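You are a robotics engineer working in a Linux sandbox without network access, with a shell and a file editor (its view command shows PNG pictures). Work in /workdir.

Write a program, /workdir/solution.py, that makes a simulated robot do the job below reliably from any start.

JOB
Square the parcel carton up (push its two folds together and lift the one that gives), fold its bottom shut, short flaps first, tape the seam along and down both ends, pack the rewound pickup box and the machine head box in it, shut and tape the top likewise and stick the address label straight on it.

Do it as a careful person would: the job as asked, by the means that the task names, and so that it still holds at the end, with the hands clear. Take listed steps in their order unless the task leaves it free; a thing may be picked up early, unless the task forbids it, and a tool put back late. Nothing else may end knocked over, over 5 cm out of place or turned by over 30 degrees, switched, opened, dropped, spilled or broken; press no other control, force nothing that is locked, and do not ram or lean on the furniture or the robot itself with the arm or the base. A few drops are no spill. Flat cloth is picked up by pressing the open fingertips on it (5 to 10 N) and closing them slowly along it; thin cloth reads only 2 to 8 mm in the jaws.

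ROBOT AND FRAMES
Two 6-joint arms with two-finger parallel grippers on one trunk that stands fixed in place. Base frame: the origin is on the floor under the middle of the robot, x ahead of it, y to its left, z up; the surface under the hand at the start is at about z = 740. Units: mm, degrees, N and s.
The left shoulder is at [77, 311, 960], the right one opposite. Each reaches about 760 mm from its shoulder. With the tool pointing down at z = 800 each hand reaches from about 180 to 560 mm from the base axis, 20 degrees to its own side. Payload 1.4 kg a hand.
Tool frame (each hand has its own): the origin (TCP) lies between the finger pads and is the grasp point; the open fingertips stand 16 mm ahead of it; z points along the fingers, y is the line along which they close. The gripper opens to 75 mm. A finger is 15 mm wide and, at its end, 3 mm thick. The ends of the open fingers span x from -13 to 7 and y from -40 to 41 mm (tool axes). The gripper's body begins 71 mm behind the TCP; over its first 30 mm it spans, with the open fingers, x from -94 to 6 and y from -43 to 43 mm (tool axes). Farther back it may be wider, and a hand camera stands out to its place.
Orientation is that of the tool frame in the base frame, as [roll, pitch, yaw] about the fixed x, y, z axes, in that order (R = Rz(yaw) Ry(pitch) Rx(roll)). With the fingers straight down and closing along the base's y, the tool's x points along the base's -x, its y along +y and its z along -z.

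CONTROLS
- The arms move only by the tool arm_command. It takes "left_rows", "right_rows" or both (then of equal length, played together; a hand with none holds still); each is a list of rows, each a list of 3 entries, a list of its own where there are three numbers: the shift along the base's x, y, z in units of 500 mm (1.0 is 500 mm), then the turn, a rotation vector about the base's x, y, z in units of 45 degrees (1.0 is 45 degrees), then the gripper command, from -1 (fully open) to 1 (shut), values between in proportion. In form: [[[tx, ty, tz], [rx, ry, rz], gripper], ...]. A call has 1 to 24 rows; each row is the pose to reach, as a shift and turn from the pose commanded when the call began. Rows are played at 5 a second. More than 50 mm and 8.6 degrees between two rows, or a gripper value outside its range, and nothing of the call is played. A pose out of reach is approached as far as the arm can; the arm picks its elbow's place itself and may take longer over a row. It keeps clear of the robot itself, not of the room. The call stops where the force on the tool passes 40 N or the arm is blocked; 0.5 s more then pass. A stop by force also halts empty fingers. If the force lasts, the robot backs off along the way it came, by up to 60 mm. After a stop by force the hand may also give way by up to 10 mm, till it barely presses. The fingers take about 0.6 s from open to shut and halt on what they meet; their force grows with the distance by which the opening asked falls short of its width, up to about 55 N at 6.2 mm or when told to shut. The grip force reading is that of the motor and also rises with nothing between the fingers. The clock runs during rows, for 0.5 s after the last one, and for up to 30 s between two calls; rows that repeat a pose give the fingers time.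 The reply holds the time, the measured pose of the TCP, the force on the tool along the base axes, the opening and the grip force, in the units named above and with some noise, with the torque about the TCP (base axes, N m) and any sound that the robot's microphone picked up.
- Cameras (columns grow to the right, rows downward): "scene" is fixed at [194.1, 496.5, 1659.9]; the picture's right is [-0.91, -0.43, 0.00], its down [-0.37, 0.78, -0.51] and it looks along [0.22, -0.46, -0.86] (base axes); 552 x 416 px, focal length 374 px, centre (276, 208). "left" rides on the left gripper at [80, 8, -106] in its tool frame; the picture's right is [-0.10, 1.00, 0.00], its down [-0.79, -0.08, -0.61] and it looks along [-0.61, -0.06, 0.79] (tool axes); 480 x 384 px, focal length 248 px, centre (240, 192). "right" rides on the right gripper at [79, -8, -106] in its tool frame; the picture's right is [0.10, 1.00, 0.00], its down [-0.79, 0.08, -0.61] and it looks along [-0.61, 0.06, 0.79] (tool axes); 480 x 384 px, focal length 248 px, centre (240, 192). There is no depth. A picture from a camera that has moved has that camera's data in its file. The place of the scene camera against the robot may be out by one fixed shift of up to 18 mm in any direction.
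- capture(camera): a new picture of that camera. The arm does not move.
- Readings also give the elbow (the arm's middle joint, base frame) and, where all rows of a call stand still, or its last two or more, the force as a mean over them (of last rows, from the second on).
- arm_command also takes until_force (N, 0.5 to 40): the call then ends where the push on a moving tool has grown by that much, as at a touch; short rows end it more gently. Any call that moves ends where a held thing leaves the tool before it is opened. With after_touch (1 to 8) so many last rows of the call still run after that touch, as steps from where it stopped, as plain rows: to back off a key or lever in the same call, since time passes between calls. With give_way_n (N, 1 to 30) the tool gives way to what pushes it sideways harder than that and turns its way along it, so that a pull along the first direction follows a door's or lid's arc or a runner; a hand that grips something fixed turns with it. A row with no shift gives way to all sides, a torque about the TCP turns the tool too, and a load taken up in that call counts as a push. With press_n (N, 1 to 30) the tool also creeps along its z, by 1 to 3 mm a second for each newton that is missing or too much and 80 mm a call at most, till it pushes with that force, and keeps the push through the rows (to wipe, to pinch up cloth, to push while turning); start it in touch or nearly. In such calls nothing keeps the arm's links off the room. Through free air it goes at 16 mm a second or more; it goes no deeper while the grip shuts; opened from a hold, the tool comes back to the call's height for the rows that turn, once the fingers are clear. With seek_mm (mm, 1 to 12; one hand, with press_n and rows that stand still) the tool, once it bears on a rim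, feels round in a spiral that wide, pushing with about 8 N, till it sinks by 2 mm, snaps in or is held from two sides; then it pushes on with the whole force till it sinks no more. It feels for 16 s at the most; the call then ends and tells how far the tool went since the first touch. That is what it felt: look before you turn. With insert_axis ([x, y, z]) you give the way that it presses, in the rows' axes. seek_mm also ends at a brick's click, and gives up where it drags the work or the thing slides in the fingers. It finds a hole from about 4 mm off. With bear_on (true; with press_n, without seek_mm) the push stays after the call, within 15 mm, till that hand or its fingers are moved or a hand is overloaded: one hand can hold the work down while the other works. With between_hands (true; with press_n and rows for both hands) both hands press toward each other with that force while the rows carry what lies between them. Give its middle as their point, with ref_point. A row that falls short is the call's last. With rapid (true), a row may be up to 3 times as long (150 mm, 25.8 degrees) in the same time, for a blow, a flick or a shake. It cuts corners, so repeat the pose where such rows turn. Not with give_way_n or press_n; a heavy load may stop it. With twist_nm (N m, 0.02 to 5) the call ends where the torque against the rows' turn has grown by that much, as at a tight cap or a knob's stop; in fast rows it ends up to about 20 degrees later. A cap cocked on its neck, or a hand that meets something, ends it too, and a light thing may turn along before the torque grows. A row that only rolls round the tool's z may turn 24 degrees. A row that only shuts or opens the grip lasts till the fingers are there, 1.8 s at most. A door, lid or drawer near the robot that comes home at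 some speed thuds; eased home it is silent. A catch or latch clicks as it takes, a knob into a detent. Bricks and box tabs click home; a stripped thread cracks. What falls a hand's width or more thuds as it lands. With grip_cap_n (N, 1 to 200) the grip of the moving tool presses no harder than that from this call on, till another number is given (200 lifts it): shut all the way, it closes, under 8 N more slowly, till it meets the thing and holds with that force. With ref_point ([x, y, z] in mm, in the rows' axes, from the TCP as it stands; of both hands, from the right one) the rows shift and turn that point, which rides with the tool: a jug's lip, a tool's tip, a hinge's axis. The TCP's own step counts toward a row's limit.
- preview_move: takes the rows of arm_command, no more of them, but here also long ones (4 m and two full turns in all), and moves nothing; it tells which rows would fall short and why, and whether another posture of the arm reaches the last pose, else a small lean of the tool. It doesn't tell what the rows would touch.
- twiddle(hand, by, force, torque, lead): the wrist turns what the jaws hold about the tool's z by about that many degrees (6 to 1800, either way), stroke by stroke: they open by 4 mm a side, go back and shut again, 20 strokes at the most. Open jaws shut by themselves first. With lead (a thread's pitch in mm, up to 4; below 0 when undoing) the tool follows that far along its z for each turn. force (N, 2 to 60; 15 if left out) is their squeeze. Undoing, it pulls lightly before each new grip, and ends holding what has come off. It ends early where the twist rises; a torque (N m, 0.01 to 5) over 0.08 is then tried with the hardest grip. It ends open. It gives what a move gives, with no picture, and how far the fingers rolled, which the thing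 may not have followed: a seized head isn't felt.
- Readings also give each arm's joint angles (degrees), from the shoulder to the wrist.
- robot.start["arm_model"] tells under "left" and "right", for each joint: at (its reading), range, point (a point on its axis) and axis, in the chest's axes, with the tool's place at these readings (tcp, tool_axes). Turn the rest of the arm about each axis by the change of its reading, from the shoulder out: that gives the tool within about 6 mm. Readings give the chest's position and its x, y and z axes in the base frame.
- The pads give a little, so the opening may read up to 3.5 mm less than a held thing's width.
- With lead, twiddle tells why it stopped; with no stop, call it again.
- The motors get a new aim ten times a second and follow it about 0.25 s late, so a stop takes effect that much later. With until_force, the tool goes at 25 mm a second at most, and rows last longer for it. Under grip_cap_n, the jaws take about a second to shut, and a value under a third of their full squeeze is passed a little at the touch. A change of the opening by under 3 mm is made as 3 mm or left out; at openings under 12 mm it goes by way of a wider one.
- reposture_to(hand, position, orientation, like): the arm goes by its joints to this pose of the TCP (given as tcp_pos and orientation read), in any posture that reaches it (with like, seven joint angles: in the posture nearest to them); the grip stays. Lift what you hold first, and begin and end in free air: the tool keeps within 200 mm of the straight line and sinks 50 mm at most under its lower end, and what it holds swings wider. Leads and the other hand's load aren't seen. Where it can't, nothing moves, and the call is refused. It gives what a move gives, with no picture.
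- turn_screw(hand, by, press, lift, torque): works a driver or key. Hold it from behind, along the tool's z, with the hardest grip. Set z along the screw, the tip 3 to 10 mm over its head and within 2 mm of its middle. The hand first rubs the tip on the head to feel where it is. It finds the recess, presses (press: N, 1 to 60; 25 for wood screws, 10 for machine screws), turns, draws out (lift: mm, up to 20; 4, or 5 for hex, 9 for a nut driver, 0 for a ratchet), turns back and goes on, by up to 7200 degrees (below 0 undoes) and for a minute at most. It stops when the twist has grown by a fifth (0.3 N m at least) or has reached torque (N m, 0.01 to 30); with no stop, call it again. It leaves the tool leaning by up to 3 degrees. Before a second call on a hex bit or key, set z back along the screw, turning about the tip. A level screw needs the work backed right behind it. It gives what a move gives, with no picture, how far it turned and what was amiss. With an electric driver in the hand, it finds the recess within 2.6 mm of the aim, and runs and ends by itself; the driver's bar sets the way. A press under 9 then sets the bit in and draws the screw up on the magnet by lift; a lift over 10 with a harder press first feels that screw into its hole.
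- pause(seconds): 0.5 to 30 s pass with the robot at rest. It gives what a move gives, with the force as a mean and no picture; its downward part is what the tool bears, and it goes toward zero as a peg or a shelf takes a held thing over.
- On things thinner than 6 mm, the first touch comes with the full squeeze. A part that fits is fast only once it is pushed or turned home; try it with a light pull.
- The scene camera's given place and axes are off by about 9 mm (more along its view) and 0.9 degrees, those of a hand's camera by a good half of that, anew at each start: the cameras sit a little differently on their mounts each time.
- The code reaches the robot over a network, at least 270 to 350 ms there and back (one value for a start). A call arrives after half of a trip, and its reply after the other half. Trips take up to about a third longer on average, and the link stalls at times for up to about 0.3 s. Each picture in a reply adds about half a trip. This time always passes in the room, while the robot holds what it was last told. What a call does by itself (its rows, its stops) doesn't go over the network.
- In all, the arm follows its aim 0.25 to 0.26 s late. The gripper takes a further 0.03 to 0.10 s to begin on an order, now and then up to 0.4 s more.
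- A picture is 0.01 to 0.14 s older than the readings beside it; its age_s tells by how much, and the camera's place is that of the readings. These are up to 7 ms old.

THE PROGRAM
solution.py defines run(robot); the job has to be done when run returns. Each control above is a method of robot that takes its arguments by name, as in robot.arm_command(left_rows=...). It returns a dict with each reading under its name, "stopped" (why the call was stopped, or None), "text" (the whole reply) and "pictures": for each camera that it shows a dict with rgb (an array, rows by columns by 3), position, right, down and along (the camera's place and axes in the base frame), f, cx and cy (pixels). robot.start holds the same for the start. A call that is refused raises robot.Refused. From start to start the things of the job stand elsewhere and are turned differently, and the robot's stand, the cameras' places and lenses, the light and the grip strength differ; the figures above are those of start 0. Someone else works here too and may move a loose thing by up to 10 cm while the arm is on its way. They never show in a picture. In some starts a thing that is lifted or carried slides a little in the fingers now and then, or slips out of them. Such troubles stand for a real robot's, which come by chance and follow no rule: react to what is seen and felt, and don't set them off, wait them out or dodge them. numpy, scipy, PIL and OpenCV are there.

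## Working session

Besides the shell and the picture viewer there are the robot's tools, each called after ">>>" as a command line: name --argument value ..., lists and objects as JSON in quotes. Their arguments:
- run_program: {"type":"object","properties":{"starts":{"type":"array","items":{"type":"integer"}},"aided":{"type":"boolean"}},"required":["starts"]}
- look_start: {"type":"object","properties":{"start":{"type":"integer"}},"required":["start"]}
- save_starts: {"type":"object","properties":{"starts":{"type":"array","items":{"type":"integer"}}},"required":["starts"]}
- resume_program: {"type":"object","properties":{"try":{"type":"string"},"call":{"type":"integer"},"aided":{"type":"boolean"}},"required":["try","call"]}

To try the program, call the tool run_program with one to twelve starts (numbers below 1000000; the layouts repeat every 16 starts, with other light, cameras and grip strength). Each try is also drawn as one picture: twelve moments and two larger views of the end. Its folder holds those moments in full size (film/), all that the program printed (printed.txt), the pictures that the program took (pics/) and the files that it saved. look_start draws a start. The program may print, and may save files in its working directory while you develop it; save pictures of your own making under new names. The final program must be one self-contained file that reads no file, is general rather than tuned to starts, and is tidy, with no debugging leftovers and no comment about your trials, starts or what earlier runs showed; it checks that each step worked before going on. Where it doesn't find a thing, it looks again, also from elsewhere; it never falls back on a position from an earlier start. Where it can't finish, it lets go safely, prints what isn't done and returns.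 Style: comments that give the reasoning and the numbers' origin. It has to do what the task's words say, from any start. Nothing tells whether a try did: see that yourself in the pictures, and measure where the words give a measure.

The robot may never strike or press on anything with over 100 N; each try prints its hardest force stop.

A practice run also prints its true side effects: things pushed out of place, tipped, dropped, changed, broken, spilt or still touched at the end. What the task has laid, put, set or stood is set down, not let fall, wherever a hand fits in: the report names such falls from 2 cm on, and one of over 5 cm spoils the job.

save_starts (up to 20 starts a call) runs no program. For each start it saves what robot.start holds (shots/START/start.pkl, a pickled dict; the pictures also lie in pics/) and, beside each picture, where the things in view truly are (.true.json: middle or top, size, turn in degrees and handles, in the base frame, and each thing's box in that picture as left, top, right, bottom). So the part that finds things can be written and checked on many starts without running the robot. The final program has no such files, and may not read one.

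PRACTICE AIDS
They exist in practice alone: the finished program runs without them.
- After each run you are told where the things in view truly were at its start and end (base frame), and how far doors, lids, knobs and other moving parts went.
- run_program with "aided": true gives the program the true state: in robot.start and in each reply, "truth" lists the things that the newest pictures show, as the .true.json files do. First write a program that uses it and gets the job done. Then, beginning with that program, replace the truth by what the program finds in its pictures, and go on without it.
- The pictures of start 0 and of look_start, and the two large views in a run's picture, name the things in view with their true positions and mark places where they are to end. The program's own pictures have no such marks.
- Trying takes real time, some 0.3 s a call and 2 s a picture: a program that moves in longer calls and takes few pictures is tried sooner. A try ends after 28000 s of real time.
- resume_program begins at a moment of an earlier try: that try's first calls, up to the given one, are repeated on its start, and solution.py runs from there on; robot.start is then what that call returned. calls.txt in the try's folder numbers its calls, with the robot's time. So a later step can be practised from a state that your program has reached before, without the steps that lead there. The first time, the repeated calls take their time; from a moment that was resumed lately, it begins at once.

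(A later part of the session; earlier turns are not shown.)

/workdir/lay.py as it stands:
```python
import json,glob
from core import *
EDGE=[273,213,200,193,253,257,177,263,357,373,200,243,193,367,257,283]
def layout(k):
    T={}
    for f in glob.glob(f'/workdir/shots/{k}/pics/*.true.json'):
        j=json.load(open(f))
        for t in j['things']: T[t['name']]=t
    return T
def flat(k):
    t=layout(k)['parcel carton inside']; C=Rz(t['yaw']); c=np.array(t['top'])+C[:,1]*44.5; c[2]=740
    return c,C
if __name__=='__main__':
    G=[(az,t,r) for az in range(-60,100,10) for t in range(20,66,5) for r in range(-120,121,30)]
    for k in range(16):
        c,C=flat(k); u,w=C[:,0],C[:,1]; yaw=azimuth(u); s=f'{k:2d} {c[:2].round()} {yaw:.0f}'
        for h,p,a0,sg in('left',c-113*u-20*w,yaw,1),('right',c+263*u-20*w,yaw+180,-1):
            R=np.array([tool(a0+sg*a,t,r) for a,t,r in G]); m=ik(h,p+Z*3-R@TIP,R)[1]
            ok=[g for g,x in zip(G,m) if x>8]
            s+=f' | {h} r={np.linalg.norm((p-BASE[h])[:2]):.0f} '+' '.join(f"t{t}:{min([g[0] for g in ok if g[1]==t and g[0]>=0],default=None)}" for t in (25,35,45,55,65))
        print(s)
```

```bash
cd /workdir; cat vs.py; cat aided.py
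```

```text
"""dev: access to recorded pictures"""
import pickle,glob,os,numpy as np,cv2
import job; job.Carton.__new__.__defaults__=(0.,)
def recs(pat): return [dict(pickle.load(open(f,'rb')),file=f) for f in sorted(glob.glob(f'/workdir/runs/{pat}/rec/*.pkl'))]
def index():
    out=[]
    old={d['file']:d for d in pickle.load(open('/workdir/v/index.pkl','rb'))} if os.path.exists('/workdir/v/index.pkl') else {}
    for f in sorted(glob.glob('/workdir/runs/*/rec/*.pkl')):
        if f in old: out.append(old[f]); continue
        try: d=pickle.load(open(f,'rb'))
        except Exception: continue
        r=f.split('/')[-3]; out.append(dict(file=f,run=int(r[:3]),k=int(r.split('start')[1]),cam=d['cam'],tag=d['tag'],step=d['step'],n=d['n']))
    pickle.dump(out,open('/workdir/v/index.pkl','wb')); return out
def get(**k):
    return [d for d in index() if all((v(d[a]) if callable(v) else d[a]==v) for a,v in k.items())]
def load(d): return dict(pickle.load(open(d['file'],'rb')),**d)
def sheet(ims,cols,out='/workdir/v/a.png',s=1):
    ims=[cv2.resize(i,None,fx=s,fy=s,interpolation=cv2.INTER_AREA if s<1 else cv2.INTER_CUBIC) for i in ims]
    h=max(i.shape[0] for i in ims); w=max(i.shape[1] for i in ims); W=np.zeros((h*((len(ims)+cols-1)//cols),w*cols,3),np.uint8)
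    for k,i in enumerate(ims): W[k//cols*h:k//cols*h+i.shape[0],k%cols*w:k%cols*w+i.shape[1]]=i
    cv2.imwrite(out,W[...,::-1])
from eyes import *
def truth(d): return {t['name']:t for t in d['truth'] or []}
def view(d,fix=None,arms=True):
    cam=camera_of(d['pic'])
    if fix is not None and d['cam']=='scene': cam=Pose(cam.p+fix[:3],exp(fix[3:])@cam.R)
    v=View(d['pic'],cam); v.pic=d['pic']['rgb']
    if arms:
        for h in HANDS:
            if d['cam'] in ('scene',h): hide_arm(v,h,*d['pose'][h],d['opening'][h],d['cam']==h)
    return v
def drawn(v,faces,s=2,box=None,text='',pad=25):
    im=v.pic.copy(); im[v.open<.5]=im[v.open<.5]//2+np.uint8([0,0,70]); im=cv2.resize(im,None,fx=s,fy=s,interpolation=cv2.INTER_CUBIC)
    for F in faces:
        e=v.edges(F,2)
        if e is None: continue
        w,n,o,sure,part=e; P=w@v.project(np.vstack([f.corners for f in F]))
        for p,nn,oo,ss in zip(P,n,o,sure):
            t=nn[::-1]*(1,-1)*2; a,b=(np.int32(((p+k*t)+.5)*s*16-8) for k in(-1,1)); cv2.line(im,tuple(map(int,a)),tuple(map(int,b)),(0,255,255) if ss>.2 and abs(oo)<1.2 else (255,0,255),1,cv2.LINE_AA,4)
    if box=='auto':
        P=v.project(np.vstack([f.corners for F in faces for f in F])); m=(P.min(0)+P.max(0))/2; r=np.ptp(P,axis=0).max()/2+pad
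        M=np.array([[1,0,-(m[0]-r)*s],[0,1,-(m[1]-r)*s]]); im=cv2.warpAffine(im,M.round(),(int(2*r*s),)*2); im=cv2.resize(im,(400,400),interpolation=cv2.INTER_AREA)
    for i,t in enumerate(text.split('\n')): cv2.putText(im,t,(3,13+15*i),0,.45,(255,255,0),1,cv2.LINE_AA)
    return im
def lying(x,y,az,angle,foot=ON_FLAPS): return Carton(V(x,y,TABLE+2+max(76.75*sin(angle),2)),exp(heading(az)*-90)@Rz(az),foot,cos(angle))
def true_models(T):
    M={}
    if 'parcel carton inside' in T:
        t=T['parcel carton inside']; R=Rz(t['yaw']); p=np.array(t['top'],float)+R[:,1]*44.5+R[:,0]*76.75
        M['flat']=(lambda x,y,az:carton_faces(lying(x,y,az,1.5),(0,0,0,0)),V(p[0],p[1],t['yaw']+180))
    if 'red tape gun' in T:
        g=T['red tape gun']; p=np.array(g['centre'])+Rz(g['yaw'])@V(142,-51.5,0); M['gun']=(gun_faces,V(p[0],p[1],g['yaw']))
    if 'address label' in T: t=T['address label']; M['label']=(feeder_faces,V(*t['centre'][:2],t['yaw']+90))
    for n in GOODS:
        if n in T: t=T[n]; M[n]=(functools.partial(box_faces,n,t['foot_top_z'][1]),V(*t['centre'][:2],t['yaw']))
    return M
"""dev: the job with the truth in place of the eyes; logs, checkpoints, recorded pictures"""
import os, pickle, glob, time, json, traceback, re
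from job import *
import lay
np.set_printoptions(precision=0, suppress=True, linewidth=220)
def I(v): return '['+' '.join(f'{x:.0f}' for x in v)+']'
KNOWN='/workdir/known'
class Log:
    quick=False; said={}; n=0; clock=0; quiet=(); cams=('scene',); step=''
    def call(s,name,**k):
        s.n+=1; r=super().call(name,**k); s.clock=r.get('time',s.clock)
        for t in r.get('truth') or []: s.truth[t['name']]=t; s.seen[t['name']]=s.n
        if name=='arm_command':
            x=[l for l in r['text'].split('\n') if not l.startswith(('left_','right_','chest','time','left joints','right joints'))]
            if len(x)==1 and set(re.findall(r'\w+',x[0]))=={'heard','rip'}: s.rip=True
            elif x or r['stopped']: s.say(f'  #{s.n} !',r['stopped'] or '',' '.join(x)[:200])
        return r
    def say(s,*a):
        with open('log.txt','a') as f: print(*a,file=f)
    def record(s,cam,tag):
        r=s.call('capture',camera=cam); pic=r['pictures'][cam]
        d=dict(pic=pic,cam=cam,tag=tag,step=s.step,n=s.n,pose={h:s.pose(h) for h in HANDS},opening={h:s.opening(h) for h in HANDS},truth=r.get('truth'),
               state={k:v for k,v in s.__dict__.items() if k in('carton','flaps','shear','gun','hold','goods','label','flat','spot','carries','things','seam')})
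        os.makedirs('rec',exist_ok=True); pickle.dump(d,open(f'rec/{s.n:04d}.pkl','wb')); return pic
    def brief(s):
        T=s.truth; t=T.get('parcel carton',{})
        a=' '.join(f"{n[14]}{n.split()[3][0].upper()}={x['now']:.0f}" for n,x in sorted(T.items()) if n.startswith('parcel carton ') and 'now' in x and not n.endswith(('back wall','right wall')) and abs(x['now'])>2.5)
        i=T.get('parcel carton inside',{})
        a+=' RIP'*s.__dict__.pop('rip',False)
        return f"{a} in{I(i.get('top',[]))} y{i.get('yaw',0):.0f} t{t.get('tilt',0):.0f}"
    def note(s,tag,*more):
        for c in s.extra.get(tag.split()[0],s.cams): s.record(c,tag)
        s.say(f"#{s.n} t{s.reply['time']:.0f} {tag}",*[I(m) if isinstance(m,np.ndarray) else m for m in more],*[f"{h[0]}:e{I(s.error(h)[0])}F{I(s.exerted(h))}o{s.opening(h):.0f}" for h in HANDS if s.want[h] is not s.said.get(h) and tag!='roll'],'|',s.brief()); s.said=dict(s.want)
        end='bottom' if s.step[-1]=='1' else 'top'; F=[t['now'] for n,t in s.truth.items() if n.endswith(end+' flap') and s.seen.get(n,0)>s.n-3] if s.step[:4]=='shut' else []
        if tag=='shut' and min(F+[90])<75 or tag=='flattened' and max(F+[0])<60: raise Trouble('flaps')
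    def planned(s,hand,path,option,score):
        s.say('   plan',hand,path.__name__,tuple(x if isinstance(x,str) else int(x) for x in option),round(score)); super().planned(hand,path,option,score)
    extra={'closing':(),'landing':(),'roll':(),'over':('scene','left','right'),'peeled':('scene','left','right'),'laid':('scene','left','right'),'gun':('scene','right'),'shut':('scene','left')}
    def save(s):
        d=dict(s.__dict__); d.pop('robot'); d['reply']={k:v for k,v in s.reply.items() if k!='pictures'}
        pickle.dump(d,open(f"ck_{s.step.replace(' ','_')}_{s.n}_t{s.clock:.2f}.pkl",'wb'))
class Aided(Log,Job):
    def __init__(s,robot):
        s.truth={}; s.seen={}; s.k=int(os.getcwd().split('start')[-1])%16
        if os.path.exists(f'{KNOWN}/{s.k}.json'): s.truth.update(json.load(open(f'{KNOWN}/{s.k}.json')))
        for t in robot.start.get('truth') or []: s.truth[t['name']]=t
        super().__init__(robot)
    def glance(s,hand,target,tag,dist=340):
        o,K=V(80,8*(1 if hand=='left' else -1),-106),frame(V(-.61,-.06*(1 if hand=='left' else -1),.79),V(-.1*(1 if hand=='left' else -1),1,0))@exp(X*14)
        az=azimuth(target-BASE[hand])
        def viewing(el,d,roll):
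            v=heading(az)*cos(el)-Z*sin(el); R=frame(v,heading(az-90))@Rz(roll)@K.T
            return [Way(target-v*d-R@o,R,75)]
        op=s.plan(hand,viewing,grid((80,70,60,50,40),(dist,dist-40),range(0,360,15)),s.room()+s.arm(OTHER[hand]),cost=lambda el,d,roll:(80-el)/5+(dist-d)/20)
        s.go(hand,viewing(*op)[0]); s.record(hand,tag)
    def peek(s,hand,target,az,tag):
        o,K=V(80,8*(1 if hand=='left' else -1),-106),frame(V(-.61,-.06*(1 if hand=='left' else -1),.79),V(-.1*(1 if hand=='left' else -1),1,0))@exp(X*14)
        def viewing(el,d,roll,da):
            v=heading(az+da)*cos(el)-Z*sin(el); R=frame(v,heading(az+da-90))@Rz(roll)@K.T
            return [Way(target-v*d-R@o,R,75)]
        op=s.plan(hand,viewing,grid((10,20,30,40,50,60),(180,220,260),range(0,360,30),range(-60,61,20)),s.room()+s.arm(OTHER[hand]),cost=lambda el,d,roll,da:el/10+abs(da)/10)
        s.go(hand,viewing(*op)[0]); s.record(hand,tag)
    def ends(s):
        c=s.carton; az=azimuth(c.R[:,0]); s.peek('left',c.top(113,0,-25),az+180,'left end'); s.peek('right',c.top(-113,0,-25),az,'right end')
    def survey(s):
        pts=[V(x,y,760) for x in(300,450,600) for y in range(-550,400,100)]
        for h in HANDS: s.park(h,*pts)
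        s.record('scene','survey'); s.edge=lay.EDGE[s.k]; s.read('carton'); m=s.flat.p+s.flat.R[:,0]*75
        g=s.truth.get('red tape gun')
        if not s.quick or not g or 'address label' not in s.truth:
            s.glance('right',np.array(g['centre'],float) if g else V(m[0],m[1]-350,769),'gun'); s.glance('right',m,'flat',380)
            s.glance('left',(np.array(s.truth['rewound pickup box']['centre'])+s.truth['address label']['centre'])/2,'board')
        for n in('gun','label',*GOODS): s.read(n)
        T=s.truth; B=lambda t:[Box(np.array(t['centre'],float),Rz(t['yaw']),t['size'])]
        s.things['feeder']=[Box(s.label.p+s.label.R[:,0]*26-Z*38,s.label.R,(118,120,75))]
        s.things['board']=B(T['olive work board']) if 'olive work board' in T else [Box(V(*(s.things['feeder'][0].c*.42+sum(g.p for g in s.goods.values())*.29)[:2],746),s.label.R,(320,200,12))]
        t=T.get('carton leaflet',{'centre':[s.edge+525,s.flat.p[1]-90],'yaw':-90}); n=heading(t['yaw']+90)
        s.things['leaflet']=[Box(V(*t['centre'][:2],872)-n*28,frame(unit(n*96+Z*265),heading(t['yaw'])),(420,44,282))]
        s.things['cloth']=[Box(V(T['red tape gun']['centre'][0]+10,T['red tape gun']['centre'][1]-250,760),np.eye(3),(170,170,40))]
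        for h,P in (('right',[(470,-300,820),(340,-230,900),(450,-40,820)]),('left',[(370,-90,820),(520,40,900),(420,230,890)])):
            if s.quick: break
            for p in P: s.show_fingers(h,V(*p)); s.record('scene','fingers '+h); s.record(h,'fingers '+h)
            s.park(h,*pts)
        os.makedirs(KNOWN,exist_ok=True)
        if not os.path.exists(f'{KNOWN}/{s.k}.json'): json.dump(T,open(f'{KNOWN}/{s.k}.json','w'))
    def read(s,name):
        T=s.truth
        if name=='carton':
            t=T['parcel carton inside']; top=np.array(t['top'],float)
            if not hasattr(s,'carton'):
                R=Rz(t['yaw']); s.flat=Pose(V(*(top+R[:,1]*44.5)[:2],TABLE),R); s.angle=sorted((s.seen.get(n,0),T[n]['now'] if 'back' not in n else 180-T[n]['now']) for n in T if n.endswith('wall') and 'now' in T[n])[-1][1]
                s.things['carton']=tube(s.flat,s.angle); return s.flat.p
            c=s.carton; az=azimuth(c.R[:,0]); R=Rz(wrap(t['yaw']-az,180))@c.R
            m=top+R[:,2]*44.5*(-1 if c.foot==ON_FLAPS else 1); m[2]=c.c[2]
            W=sorted((s.seen.get(n,0),T[n]['now'] if 'back' not in n else 180-T[n]['now']) for n in T if n.endswith('wall') and 'now' in T[n]); s.shear=W[-1][1]
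            m=m-R[:,0]*76.75*cos(s.shear); s.carton=Carton(m,R,c.foot,cos(s.shear)*(1 if c.foot==ON_FLAPS else -1)); return m
        if name=='gun':
            g=T['red tape gun']; G=Rz(g['yaw']); s.gun=Pose(V(*(np.array(g['centre'])+G@V(142,-51.5,0))[:2],769),G); s.things['gun']=gun_boxes(s.gun); return s.gun.p
        if name=='label':
            t=T['address label']; s.label=Pose(np.array(t['centre'],float),Rz(t['yaw']+90)); return s.label.p
        t=T[name]; old=s.goods.get(name); yaw=t['yaw'] if old is None else azimuth(old.R[:,0])+wrap(t['yaw']-azimuth(old.R[:,0]),180)
        s.goods[name]=Pose(V(*t['centre'][:2],t['foot_top_z'][1]),Rz(yaw)); s.things[name]=[box_of(name,s.goods[name])]; return s.goods[name].p
    def confirm(s,name):
        was=(s.carton.c if hasattr(s,'carton') else s.flat.p) if name=='carton' else s.gun.p if name=='gun' else s.label.p if name=='label' else s.goods[name].p
        for c in 'scene','left','right': s.record(c,'confirm '+name)
        d=s.read(name)-was
        if np.linalg.norm(d)>4: s.say('   confirm',name,'moved',I(d))
        if np.linalg.norm(d)>25: raise Moved(name)
    def true_roller(s):
        g=s.truth['red tape gun']; c=np.array(g['centre'],float); d=np.array(g['handles'][0])-c; G=s.held_gun().R
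        a=unit(G@V(-89,-17,0)); G=exp(np.degrees(cross(a,unit(d))))@G
        return c+G@V(142,-51.5,0)
    def roller_offset(s,full=True):
        for c in ('left','scene','right') if full else ('scene',): s.record(c,'align' if full else 'rolling')
        s.read('carton'); return (s.true_roller()-s.carton.top(0,0))@s.carton.R
    def find_flat(s):
        for h in HANDS: s.park(h,*[s.flat.p+s.flat.R@V(x,y,0) for x in(-113,75,263) for y in(-126,126)])
        s.record('scene','flat'); was=s.flat
        if s.seen.get('parcel carton inside')!=s.n: s.glance('right',s.flat.p+Z*60,'find',380)
        s.read('carton'); s.say('   flat',I(s.flat.p),'off',I(s.flat.p-was.p),round(azimuth(s.flat.R[:,0])),'angle',round(s.angle))
    def find_carton(s,*hands):
        for h in hands or HANDS: s.park(h,s.carton.c,*[s.carton.at(x,y,50) for x in(-100,100) for y in(-70,70)])
        s.record('scene','find'); was=s.carton
        if s.seen.get('parcel carton inside')!=s.n: s.glance(hands[0] if hands else 'right',s.carton.c,'find',380)
        s.read('carton'); s.things['carton']=grown([s.carton.block(CARD if s.step in('find3','find3b','find7','tape1','tape2') else FLAP)],5)
        s.say('   found',I(s.carton.c),'az',round(azimuth(s.carton.R[:,0])),'off',I(s.carton.c-was.c),'shear',s.shear,s.brief())
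        if s.shear<40: raise Trouble('flat')
def main(robot,cls=Aided,until=None,**attrs):
    b=cls(robot) if robot.start.get('time',1)<.01 else cls.__new__(cls); first=None; t0=time.time()
    if robot.start.get('time',1)>=.01:
        k=os.getcwd().split('_')[-1]; T=robot.start['time']; f=min(sorted(glob.glob(f"/workdir/runs/*_{k}/ck_*.pkl"),key=os.path.getmtime)[::-1],key=lambda f:round(abs(float(f.split('_t')[-1][:-4])-T),2))
        Carton.__new__.__defaults__=(0.,); b.__dict__.update(pickle.load(open(f,'rb'))); b.robot=robot; b.__dict__.setdefault('sounds',[]); first=b.step; b.say('resumed',f)
    b.__dict__.update(attrs)
    try:
        for name,step in b.steps():
            if first and name!=first: continue
            first=None; b.step=name; b.save(); b.say(f"== {name} call {b.n} t{b.reply['time']:.0f} real {time.time()-t0:.0f}")
            if name==until: break
            for _ in range(3):
                try: step(); break
                except Moved as e: b.say('   MOVED',e)
    except Exception:
        b.say(traceback.format_exc()[-700:]); print('failed in',b.step)
    return b
```

```bash
cd /workdir; cat core.py
```

```text
import functools
import itertools
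import re
from collections import namedtuple

import cv2
import numpy as np
from scipy.optimize import least_squares
from scipy.sparse.csgraph import dijkstra
from scipy.spatial.transform import Rotation


# ---------------------------------------------------------------- geometry

def V(*a):
    return np.array(a, float)


X, Y, Z = np.eye(3)
HANDS = ('left', 'right')
OTHER = {'left': 'right', 'right': 'left'}
TABLE = 740.0


def unit(v):
    return np.asarray(v, float) / np.linalg.norm(v)


def sin(deg):
    return np.sin(np.radians(deg))


def cos(deg):
    return np.cos(np.radians(deg))


def exp(turn):
    """Rotation matrix of a rotation vector in degrees."""
    return cv2.Rodrigues(np.radians(turn))[0]


def log(R):
    return np.degrees(Rotation.from_matrix(R).as_rotvec())


def Rz(deg):
    return exp(Z * deg)


def heading(deg):
    return V(cos(deg), sin(deg), 0)


def azimuth(v):
    return np.degrees(np.arctan2(v[1], v[0]))


def wrap(deg, period=360):
    return (deg + period / 2) % period - period / 2


def cross(a, b):
    return V(a[1] * b[2] - a[2] * b[1], a[2] * b[0] - a[0] * b[2], a[0] * b[1] - a[1] * b[0])


def frame(z, x):
    """Axes with this z, and x as near to the given one as can be."""
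    z = unit(z)
    x = unit(x - z * (x @ z))
    return np.array([x, cross(z, x), z]).T


def blend(A, B, t):
    return exp(log(B @ A.T) * t) @ A


DOWN = frame(-Z, -X)


def tool(az, tilt, roll=0):
    """Fingers leaning by tilt from straight down toward az; at roll 0 the camera trails."""
    return Rz(az) @ exp(-Y * tilt) @ DOWN @ Rz(roll)


Box = namedtuple('Box', 'c R size')


def box_distance(P, box):
    d = np.abs((P - box.c) @ box.R) - np.asarray(box.size) / 2
    return np.linalg.norm(np.maximum(d, 0), axis=-1) + np.minimum(d.max(-1), 0)


# ---------------------------------------------------------------- the arms

# Link lengths and joint ranges as robot.start["arm_model"] gives them.
BASE = {'left': V(60, 300, 960), 'right': V(60, -300, 960)}
UPPER, FORE, WRIST, CRANK = 264.0, 252.2, 74.0, 13.76
HAND = V(44, 0, 166.3)
Q_MIN, Q_MAX = V(-140, -88, 2, -88, -88, -118), V(140, 118, 175, 88, 88, 118)
# Each joint is a spring (N m/rad): torque reading over deflection.
STIFFNESS = V(80, 80, 80, 10, 10, 10)
TIP = V(0, 0, 16)


def ik(hand, p, R):
    """Joint angles, least margin to a limit (degrees) and points along the links; takes stacks."""
    W = p - R @ HAND - BASE[hand]
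    a = np.arctan2(W[..., 1], W[..., 0])
    ca, sa = np.cos(a), np.sin(a)

    def in_plane(v):
        return ca * v[..., 0] + sa * v[..., 1], ca * v[..., 1] - sa * v[..., 0], v[..., 2]

    def point(r, z):
        return BASE[hand] + np.stack([(20 + r) * ca, (20 + r) * sa, z], -1)

    zx, zy, zz = in_plane(R[..., 2])
    xx, xy, xz = in_plane(R[..., 0])
    yaw, pitch = np.arcsin(np.clip(zy, -1, 1)), np.arctan2(-zz, zx)
    cp, sp = np.cos(pitch), np.sin(pitch)
    roll = np.arctan2(np.cos(yaw) * xy - np.sin(yaw) * (xx * cp - xz * sp), -xx * sp - xz * cp)
    r, z = np.hypot(W[..., 0], W[..., 1]) - 20 - WRIST * cp, W[..., 2] + WRIST * sp
    d = np.hypot(r, z)
    bend = np.arccos(np.clip((d * d - UPPER ** 2 - FORE ** 2) / (2 * UPPER * FORE), -1, 1))
    j2 = np.arctan2(r, z) - np.arctan2(FORE * np.sin(bend), UPPER + FORE * np.cos(bend))
    j3 = bend + np.radians(CRANK)
    q = np.degrees(np.stack([a, j2, j3, pitch + np.pi / 2 - j2 - j3, yaw, roll], -1))
    margin = np.minimum(np.minimum(q - Q_MIN, Q_MAX - q).min(-1), (UPPER + FORE - d) / 2)
    elbow, wrist, last = point(UPPER * np.sin(j2), UPPER * np.cos(j2)), point(r, z), W + BASE[hand]
    motor = last + 55 * np.stack([sp * ca, sp * sa, cp], -1)
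    links = np.stack([elbow, .67 * elbow + .33 * wrist, .33 * elbow + .67 * wrist, wrist, last, motor], -2)
    return q, margin, links


def fk(hand, q):
    """TCP and axes at these joint angles; takes stacks."""
    a, j2, j3, j4, yaw, roll = np.moveaxis(q, -1, 0)[..., None]
    fore, pitch = j2 + j3 - CRANK, j2 + j3 + j4 - 90
    out, side = cos(a) * X + sin(a) * Y, cos(a) * Y - sin(a) * X
    ahead, below = cos(pitch) * out - sin(pitch) * Z, -sin(pitch) * out - cos(pitch) * Z
    last = (BASE[hand] + out * (20 + UPPER * sin(j2) + FORE * sin(fore))
            + Z * (UPPER * cos(j2) + FORE * cos(fore)) + WRIST * ahead)
    z, y = cos(yaw) * ahead + sin(yaw) * side, cos(yaw) * side - sin(yaw) * ahead
    x = cos(roll) * below + sin(roll) * y
    R = np.stack([x, np.cross(z, x), z], -1)
    return last + R @ HAND, R


def jacobian(hand, q):
    """Rows: the TCP's shift (m) and turn (rad) for one radian of each joint."""
    p, R = fk(hand, q)
    A, pitch = Rz(q[0]), q[1] + q[2] + q[3] - 90
    shoulder = BASE[hand] + 20 * A[:, 0]
    elbow = shoulder + A @ V(sin(q[1]), 0, cos(q[1])) * UPPER
    last = p - R @ HAND
    wrist = last - A @ V(cos(pitch), 0, -sin(pitch)) * WRIST
    axes = np.array([Z, A[:, 1], A[:, 1], A[:, 1], A @ V(sin(pitch), 0, cos(pitch)), R[:, 2]])
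    points = np.array([BASE[hand], shoulder, elbow, wrist, last, last])
    return np.vstack([np.cross(axes, p - points).T / 1000, axes.T])


def wrench(force, arm=0 * Z):
    """Force (N) and torque (N m) about the TCP, for a force that acts arm (mm) away from it."""
    return np.concatenate([force, cross(arm, force) / 1000])


@functools.lru_cache(None)
def hand_points(hand, opening):
    """Balls (middles in tool axes, radii) that cover the fin-shaped fingers, body and camera."""
    balls = []
    for side in (-1, 1):
        for z, x0, x1, thick in [(15, -7, 6, 3), (0, -17, 7, 4), (-18, -32, 8, 7), (-38, -50, 10, 14),
                                 (-50, -68, 11, 18), (-60, -92, 12, 21), (-70, -92, 12, 21)]:
            for x in np.linspace(x0, x1, 2 + int((x1 - x0) / 30)):
                balls += [(x, side * opening / 2, z, 0), (x, side * (opening / 2 + thick), z, 0)]
    balls += [(x, y, z, 0) for x in (-90, -44, 6) for y in (-43, 0, 43) for z in (-71, -85)]
    balls += [(-44, 0, -105, 30), (-44, 0, -135, 30), (-72, 0, -95, 18), (10, 0, -110, 8),
              (45, 0, -110, 8), (82, 8 if hand == 'left' else -8, -108, 18)]
    balls = np.array(balls, float)
    return balls[:, :3], balls[:, 3]


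def arm_balls(hand, p, R, opening):
    """Balls that cover hand and arm at these poses, their radii, and the joint margin."""
    _, margin, links = ik(hand, p, R)
    P, radii = hand_points(hand, opening)
    P = p[..., None, :] + P @ np.swapaxes(R, -1, -2)
    return np.concatenate([P, links], -2), np.r_[radii, 45, 38, 38, 42, 35, 36], margin


# The robot's own platform and mast, measured in the scene camera's pictures.
BODY = [Box(V(40, 0, 873), np.eye(3), (250, 850, 50)), Box(V(-40, 0, 1300), np.eye(3), (70, 70, 850)),
        *[Box(base - Z * 25, np.eye(3), (130, 130, 110)) for base in BASE.values()]]


def clearance(P, radii, boxes, floor=TABLE):
    """Least distance of each set of balls from the table and the boxes."""
    d = (P[..., 2] - radii).min(-1) - floor
    for box in boxes:
        d = np.minimum(d, (box_distance(P, box) - radii).min(-1))
    return d


def arm_boxes(hand, p, R, opening):
    """The arm as an obstacle for the other one."""
    links = ik(hand, p, R)[2]
    boxes = [Box(p + R @ V(*c), R, size) for c, size in
             [((-5, 0, -4), (26, opening + 12, 40)), ((-21, 0, -34), (62, opening + 28, 22)),
              ((-41, 0, -58), (104, opening + 42, 28)), ((-44, 0, -85), (100, 86, 30)),
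              ((-44, 0, -135), (64, 64, 70)), ((50, 0, -108), (100, 44, 36))]]
    for a, b in (BASE[hand], links[0]), (links[0], links[3]), (links[3], links[4]), (links[4], links[5]):
        boxes.append(Box((a + b) / 2, frame(b - a, V(.3, .5, .8)), (76, 76, np.linalg.norm(b - a) + 60)))
    return boxes


def find_route(hand, start, goal, opening, boxes, held=None):
    """Joint angles along a free way between two postures, or None. A roadmap is searched, and
    only the legs of the shortest way are checked. Near its ends the way may be as tight as they are."""
    def room(q):
        p, R = fk(hand, q)
        P, radii, margin = arm_balls(hand, p, R, opening)
        if held is not None:
            P = np.concatenate([P, p[:, None] + held[0] @ np.swapaxes(R, 1, 2)], 1)
            radii = np.r_[radii, held[1]]
        return np.where(margin > min(3, tightest), clearance(P, radii, boxes), -99), p

    def leg(a, b):
        return a + (b - a) * np.linspace(0, 1, 2 + int(np.abs(b - a) @ lever / 22))[:, None]

    def free(q):
        d, p = room(q)
        near = [e - 2 + .25 * np.linalg.norm(p - at, axis=1) for e, at in zip(ends, places)]
        return d >= np.minimum(wanted, np.minimum(*near))

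    lever = V(8, 8, 7, 4, 3, 2)  # about the mm that the hand moves for a degree of each joint
    tightest = min(ik(hand, *fk(hand, q))[1] for q in (start, goal)) - 1
    ends, places = room(np.array([start, goal]))
    random = np.random.default_rng(0)
    for count, wanted in (0, 25), (100, 25), (100, 12), (400, 12), (400, 5):
        nodes = [start, goal]
        for q in start, goal:
            p, R = fk(hand, q)
            for back, up in itertools.product((0, 40, 90), (0, 40, 90, 160)):
                nodes.append(ik(hand, p - R[:, 2] * back + Z * up, R)[0])
        for share in np.linspace(0, 1, 5 if count else 0):
            q = start + (goal - start) * share
            p, R = fk(hand, q)
            for nearer, up in itertools.product((0, 50, 110, 180), (0, 30, 70, 130, 200)):
                nodes.append(ik(hand, p - heading(q[0]) * nearer + Z * up, R)[0])
        t = random.random((count, 1))
        around = start + (goal - start) * t + random.normal(size=(count, 6)) * V(18, 18, 22, 22, 20, 25)
        nodes = np.vstack([nodes, around + V(0, -12, -5, 0, 0, 0)])
        keep = free(nodes) & (nodes > Q_MIN).all(1) & (nodes < Q_MAX).all(1)
        keep[:2] = True
        nodes = nodes[keep]
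        cost = np.linalg.norm((nodes[:, None] - nodes) * lever, axis=2) + 40
        checked = set()
        for _ in range(40 + count // 2):
            length, before = dijkstra(cost, indices=0, return_predecessors=True)
            if not np.isfinite(length[1]):
                break
            route = [1]
            while route[0]:
                route.insert(0, before[route[0]])
            for i, j in zip(route, route[1:]):
                if (i, j) not in checked and not free(leg(nodes[i], nodes[j])).all():
                    cost[i, j] = cost[j, i] = 0
                    break
                checked.add((i, j))
            else:
                return np.vstack([leg(nodes[i], nodes[j])[1:] for i, j in zip(route, route[1:])])
    return None


# A wanted state of a hand: TCP, axes, opening (mm) and the wrench that it is to exert.
Way = namedtuple('Way', 'p R opening push', defaults=(None,) * 4)
FREE = np.zeros(6)


def fill(last, way):
    """What a way leaves out stays as it was."""
    return Way(*(a if b is None else b for a, b in zip(last, way)))


class Arms:
    """Plays wanted poses on the robot. The joints are springs, so a push or a carried weight
    is made by commanding each joint beyond its wanted angle by torque / stiffness."""

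    stretch = .06

    def __init__(self, robot):
        self.robot, self.reply, self.sounds = robot, robot.start, []
        self.load = {h: (0.0, 0 * Z) for h in HANDS}
        self.sent = {h: self.pose(h) for h in HANDS}
        self.want = {h: Way(*self.pose(h), 75, FREE) for h in HANDS}

    def call(self, name, **args):
        reply = getattr(self.robot, name)(**args)
        if 'left_tcp_pos' in reply:
            self.reply = reply
        self.sounds += re.findall(r'\w+', ' '.join(re.findall(r'heard:(.*)', reply['text'])))
        return reply

    def heard(self, sound):
        """How often this sound has come since it was last asked for."""
        count = self.sounds.count(sound)
        self.sounds = [other for other in self.sounds if other != sound]
        return count

    def pose(self, hand):
        R = Rotation.from_euler('xyz', self.reply[hand + '_orientation'], degrees=True).as_matrix()
        return np.array(self.reply[hand + '_tcp_pos'], float), R

    def opening(self, hand):
        return self.reply[hand + '_opening']

    def weight(self, hand, R):
        newtons, middle = self.load[hand]
        return wrench(newtons * Z, R @ middle)

    def command(self, hand, way):
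        q = ik(hand, way.p, way.R)[0]
        J = jacobian(hand, q)
        bend = J.T @ (way.push + self.weight(hand, way.R)) / STIFFNESS
        # The robot calls an arm blocked once its command lies some 75 mm from it.
        bend *= self.stretch / max(self.stretch, np.linalg.norm(J[:3] @ bend))
        return fk(hand, np.clip(q + np.degrees(bend), Q_MIN + 1, Q_MAX - 1))

    def line(self, hand, ways, step=35, turn=7, start=None):
        """Rows along straight lines through these ways; what a way leaves out stays as it was."""
        rows, last = [], start or self.want[hand]
        for way in ways:
            way = fill(last, way)
            spin = log(way.R @ last.R.T)
            n = int(np.ceil(max(1, np.linalg.norm(way.p - last.p) / step, np.linalg.norm(spin) / turn,
                                np.linalg.norm(way.push[:3] - last.push[:3]) / 2.5)))
            for t in np.arange(1, n + 1) / n:
                rows.append(Way(last.p + (way.p - last.p) * t, exp(spin * t) @ last.R, way.opening,
                                last.push + (way.push - last.push) * t))
            last = way
        return rows

    def play(self, paths, **options):
        """Plays rows for one hand or both together; returns why it was stopped, or None."""
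        paths = {h: list(itertools.accumulate(rows, fill, initial=self.want[h]))[1:] for h, rows in paths.items()}
        n = max(len(rows) for rows in paths.values())
        steps, last = [], dict(self.sent)
        for i in range(n):
            ways = {h: rows[min(i, len(rows) - 1)] for h, rows in paths.items()}
            poses = {h: self.command(h, way) for h, way in ways.items()}
            parts = int(np.ceil(max(max(1, np.linalg.norm(p - last[h][0]) / 48,
                                        np.linalg.norm(log(R @ last[h][1].T)) / 8.3)
                                    for h, (p, R) in poses.items())))
            for t in np.arange(1, parts + 1) / parts:
                steps.append({h: (last[h][0] + (p - last[h][0]) * t, blend(last[h][1], R, t), ways[h])
                              for h, (p, R) in poses.items()})
            last.update(poses)
        for i in range(0, len(steps), 24):
            chunk = steps[i:i + 24]
            rows = {h + '_rows': self.rows(h, [(*s[h][:2], s[h][2].opening) for s in chunk]) for h in paths}
            reply = self.call('arm_command', **rows, **options)
            for h in paths:
                self.sent[h], self.want[h] = chunk[-1][h][:2], chunk[-1][h][2]
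            if reply['stopped'] or 'as far as the arm can' in reply['text']:
                self.recover(paths)
                return reply['stopped'] or 'out of reach'
        return None

    def rows(self, hand, poses):
        p0, R0 = self.sent[hand]
        return [[((p - p0) / 500).tolist(), (log(R @ R0.T) / 45).tolist(), float(np.clip(1 - opening / 37.5, -1, 1))]
                for p, R, opening in poses]

    def reaches(self, hand, ways, then=()):
        """Asks the robot whether its own guard would let the hand take these ways, and then the other
        hand those. Three rows lead there, and don't count."""
        commands = [self.command(hand, fill(self.want[hand], way)) for way in ways[:12]]
        start, goal = ik(hand, *self.sent[hand])[0], ik(hand, *commands[0])[0]
        poses = {hand: list(zip(*fk(hand, start + (goal - start) * V(.25, .5, .75)[:, None]))) + commands}
        if then:
            other = OTHER[hand]
            poses[other] = [self.sent[other]] * len(poses[hand]) + [self.command(other, way) for way in then]
            poses[hand] += commands[-1:] * len(then)
        try:
            reply = self.call('preview_move', **{h + '_rows': self.rows(h, [(*c, 0) for c in poses[h]]) for h in poses})
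        except self.robot.Refused:
            return True
        return all(int(row) <= 3 for row in re.findall(r"row (\d+): the arm would meet", reply['text']))

    def recover(self, hands):
        """After a stop the commanded pose isn't told, so it is set anew to where the hand is."""
        for h in hands:
            p, R = self.pose(h)
            self.sent[h], self.want[h] = (p, R), Way(p, R, self.want[h].opening, FREE)
            try:
                self.call('reposture_to', hand=h, position=self.reply[h + '_tcp_pos'],
                          orientation=self.reply[h + '_orientation'], like=self.reply[h + '_joint angles'])
            except self.robot.Refused:
                # The motors' torque then shows it roughly.
                q = ik(h, p, R)[0]
                felt = np.r_[self.reply[h + '_contact_force'], self.reply[h + '_torque']]
                self.sent[h] = fk(h, q - np.degrees(jacobian(h, q).T @ felt / STIFFNESS))

    def move(self, hand, *ways, step=35, turn=7, **options):
        return self.play({hand: self.line(hand, ways, step, turn)}, **options)

    def move_both(self, left, right, step=35, turn=7):
        return self.play({'left': self.line('left', left, step, turn),
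                          'right': self.line('right', right, step, turn)})

    def shift(self, hand, by, **options):
        return self.move(hand, Way(self.want[hand].p + by), **options)

    def grip(self, hand, opening, **options):
        way = self.want[hand]._replace(opening=opening)
        return self.play({hand: [way] * 3}, **options)

    def error(self, hand):
        """How far the hand is from where it is wanted: shift (mm) and turn (degrees)."""
        (p, R), want = self.pose(hand), self.want[hand]
        return p - want.p, log(R @ want.R.T)

    def exerted(self, hand, point=TIP):
        """The force (N) that the hand exerts at this point of the tool, from the springs' deflection."""
        p, R = self.pose(hand)
        q = ik(hand, p, R)[0]
        J = jacobian(hand, q)
        torque = STIFFNESS * np.radians(ik(hand, *self.sent[hand])[0] - q) - J.T @ self.weight(hand, R)
        A = J.T @ np.array([wrench(e, R @ point) for e in np.eye(3)]).T
        friction = V(.8, .8, .8, .15, .15, .15)
        return np.linalg.lstsq(A / friction[:, None], torque / friction, rcond=None)[0]
```

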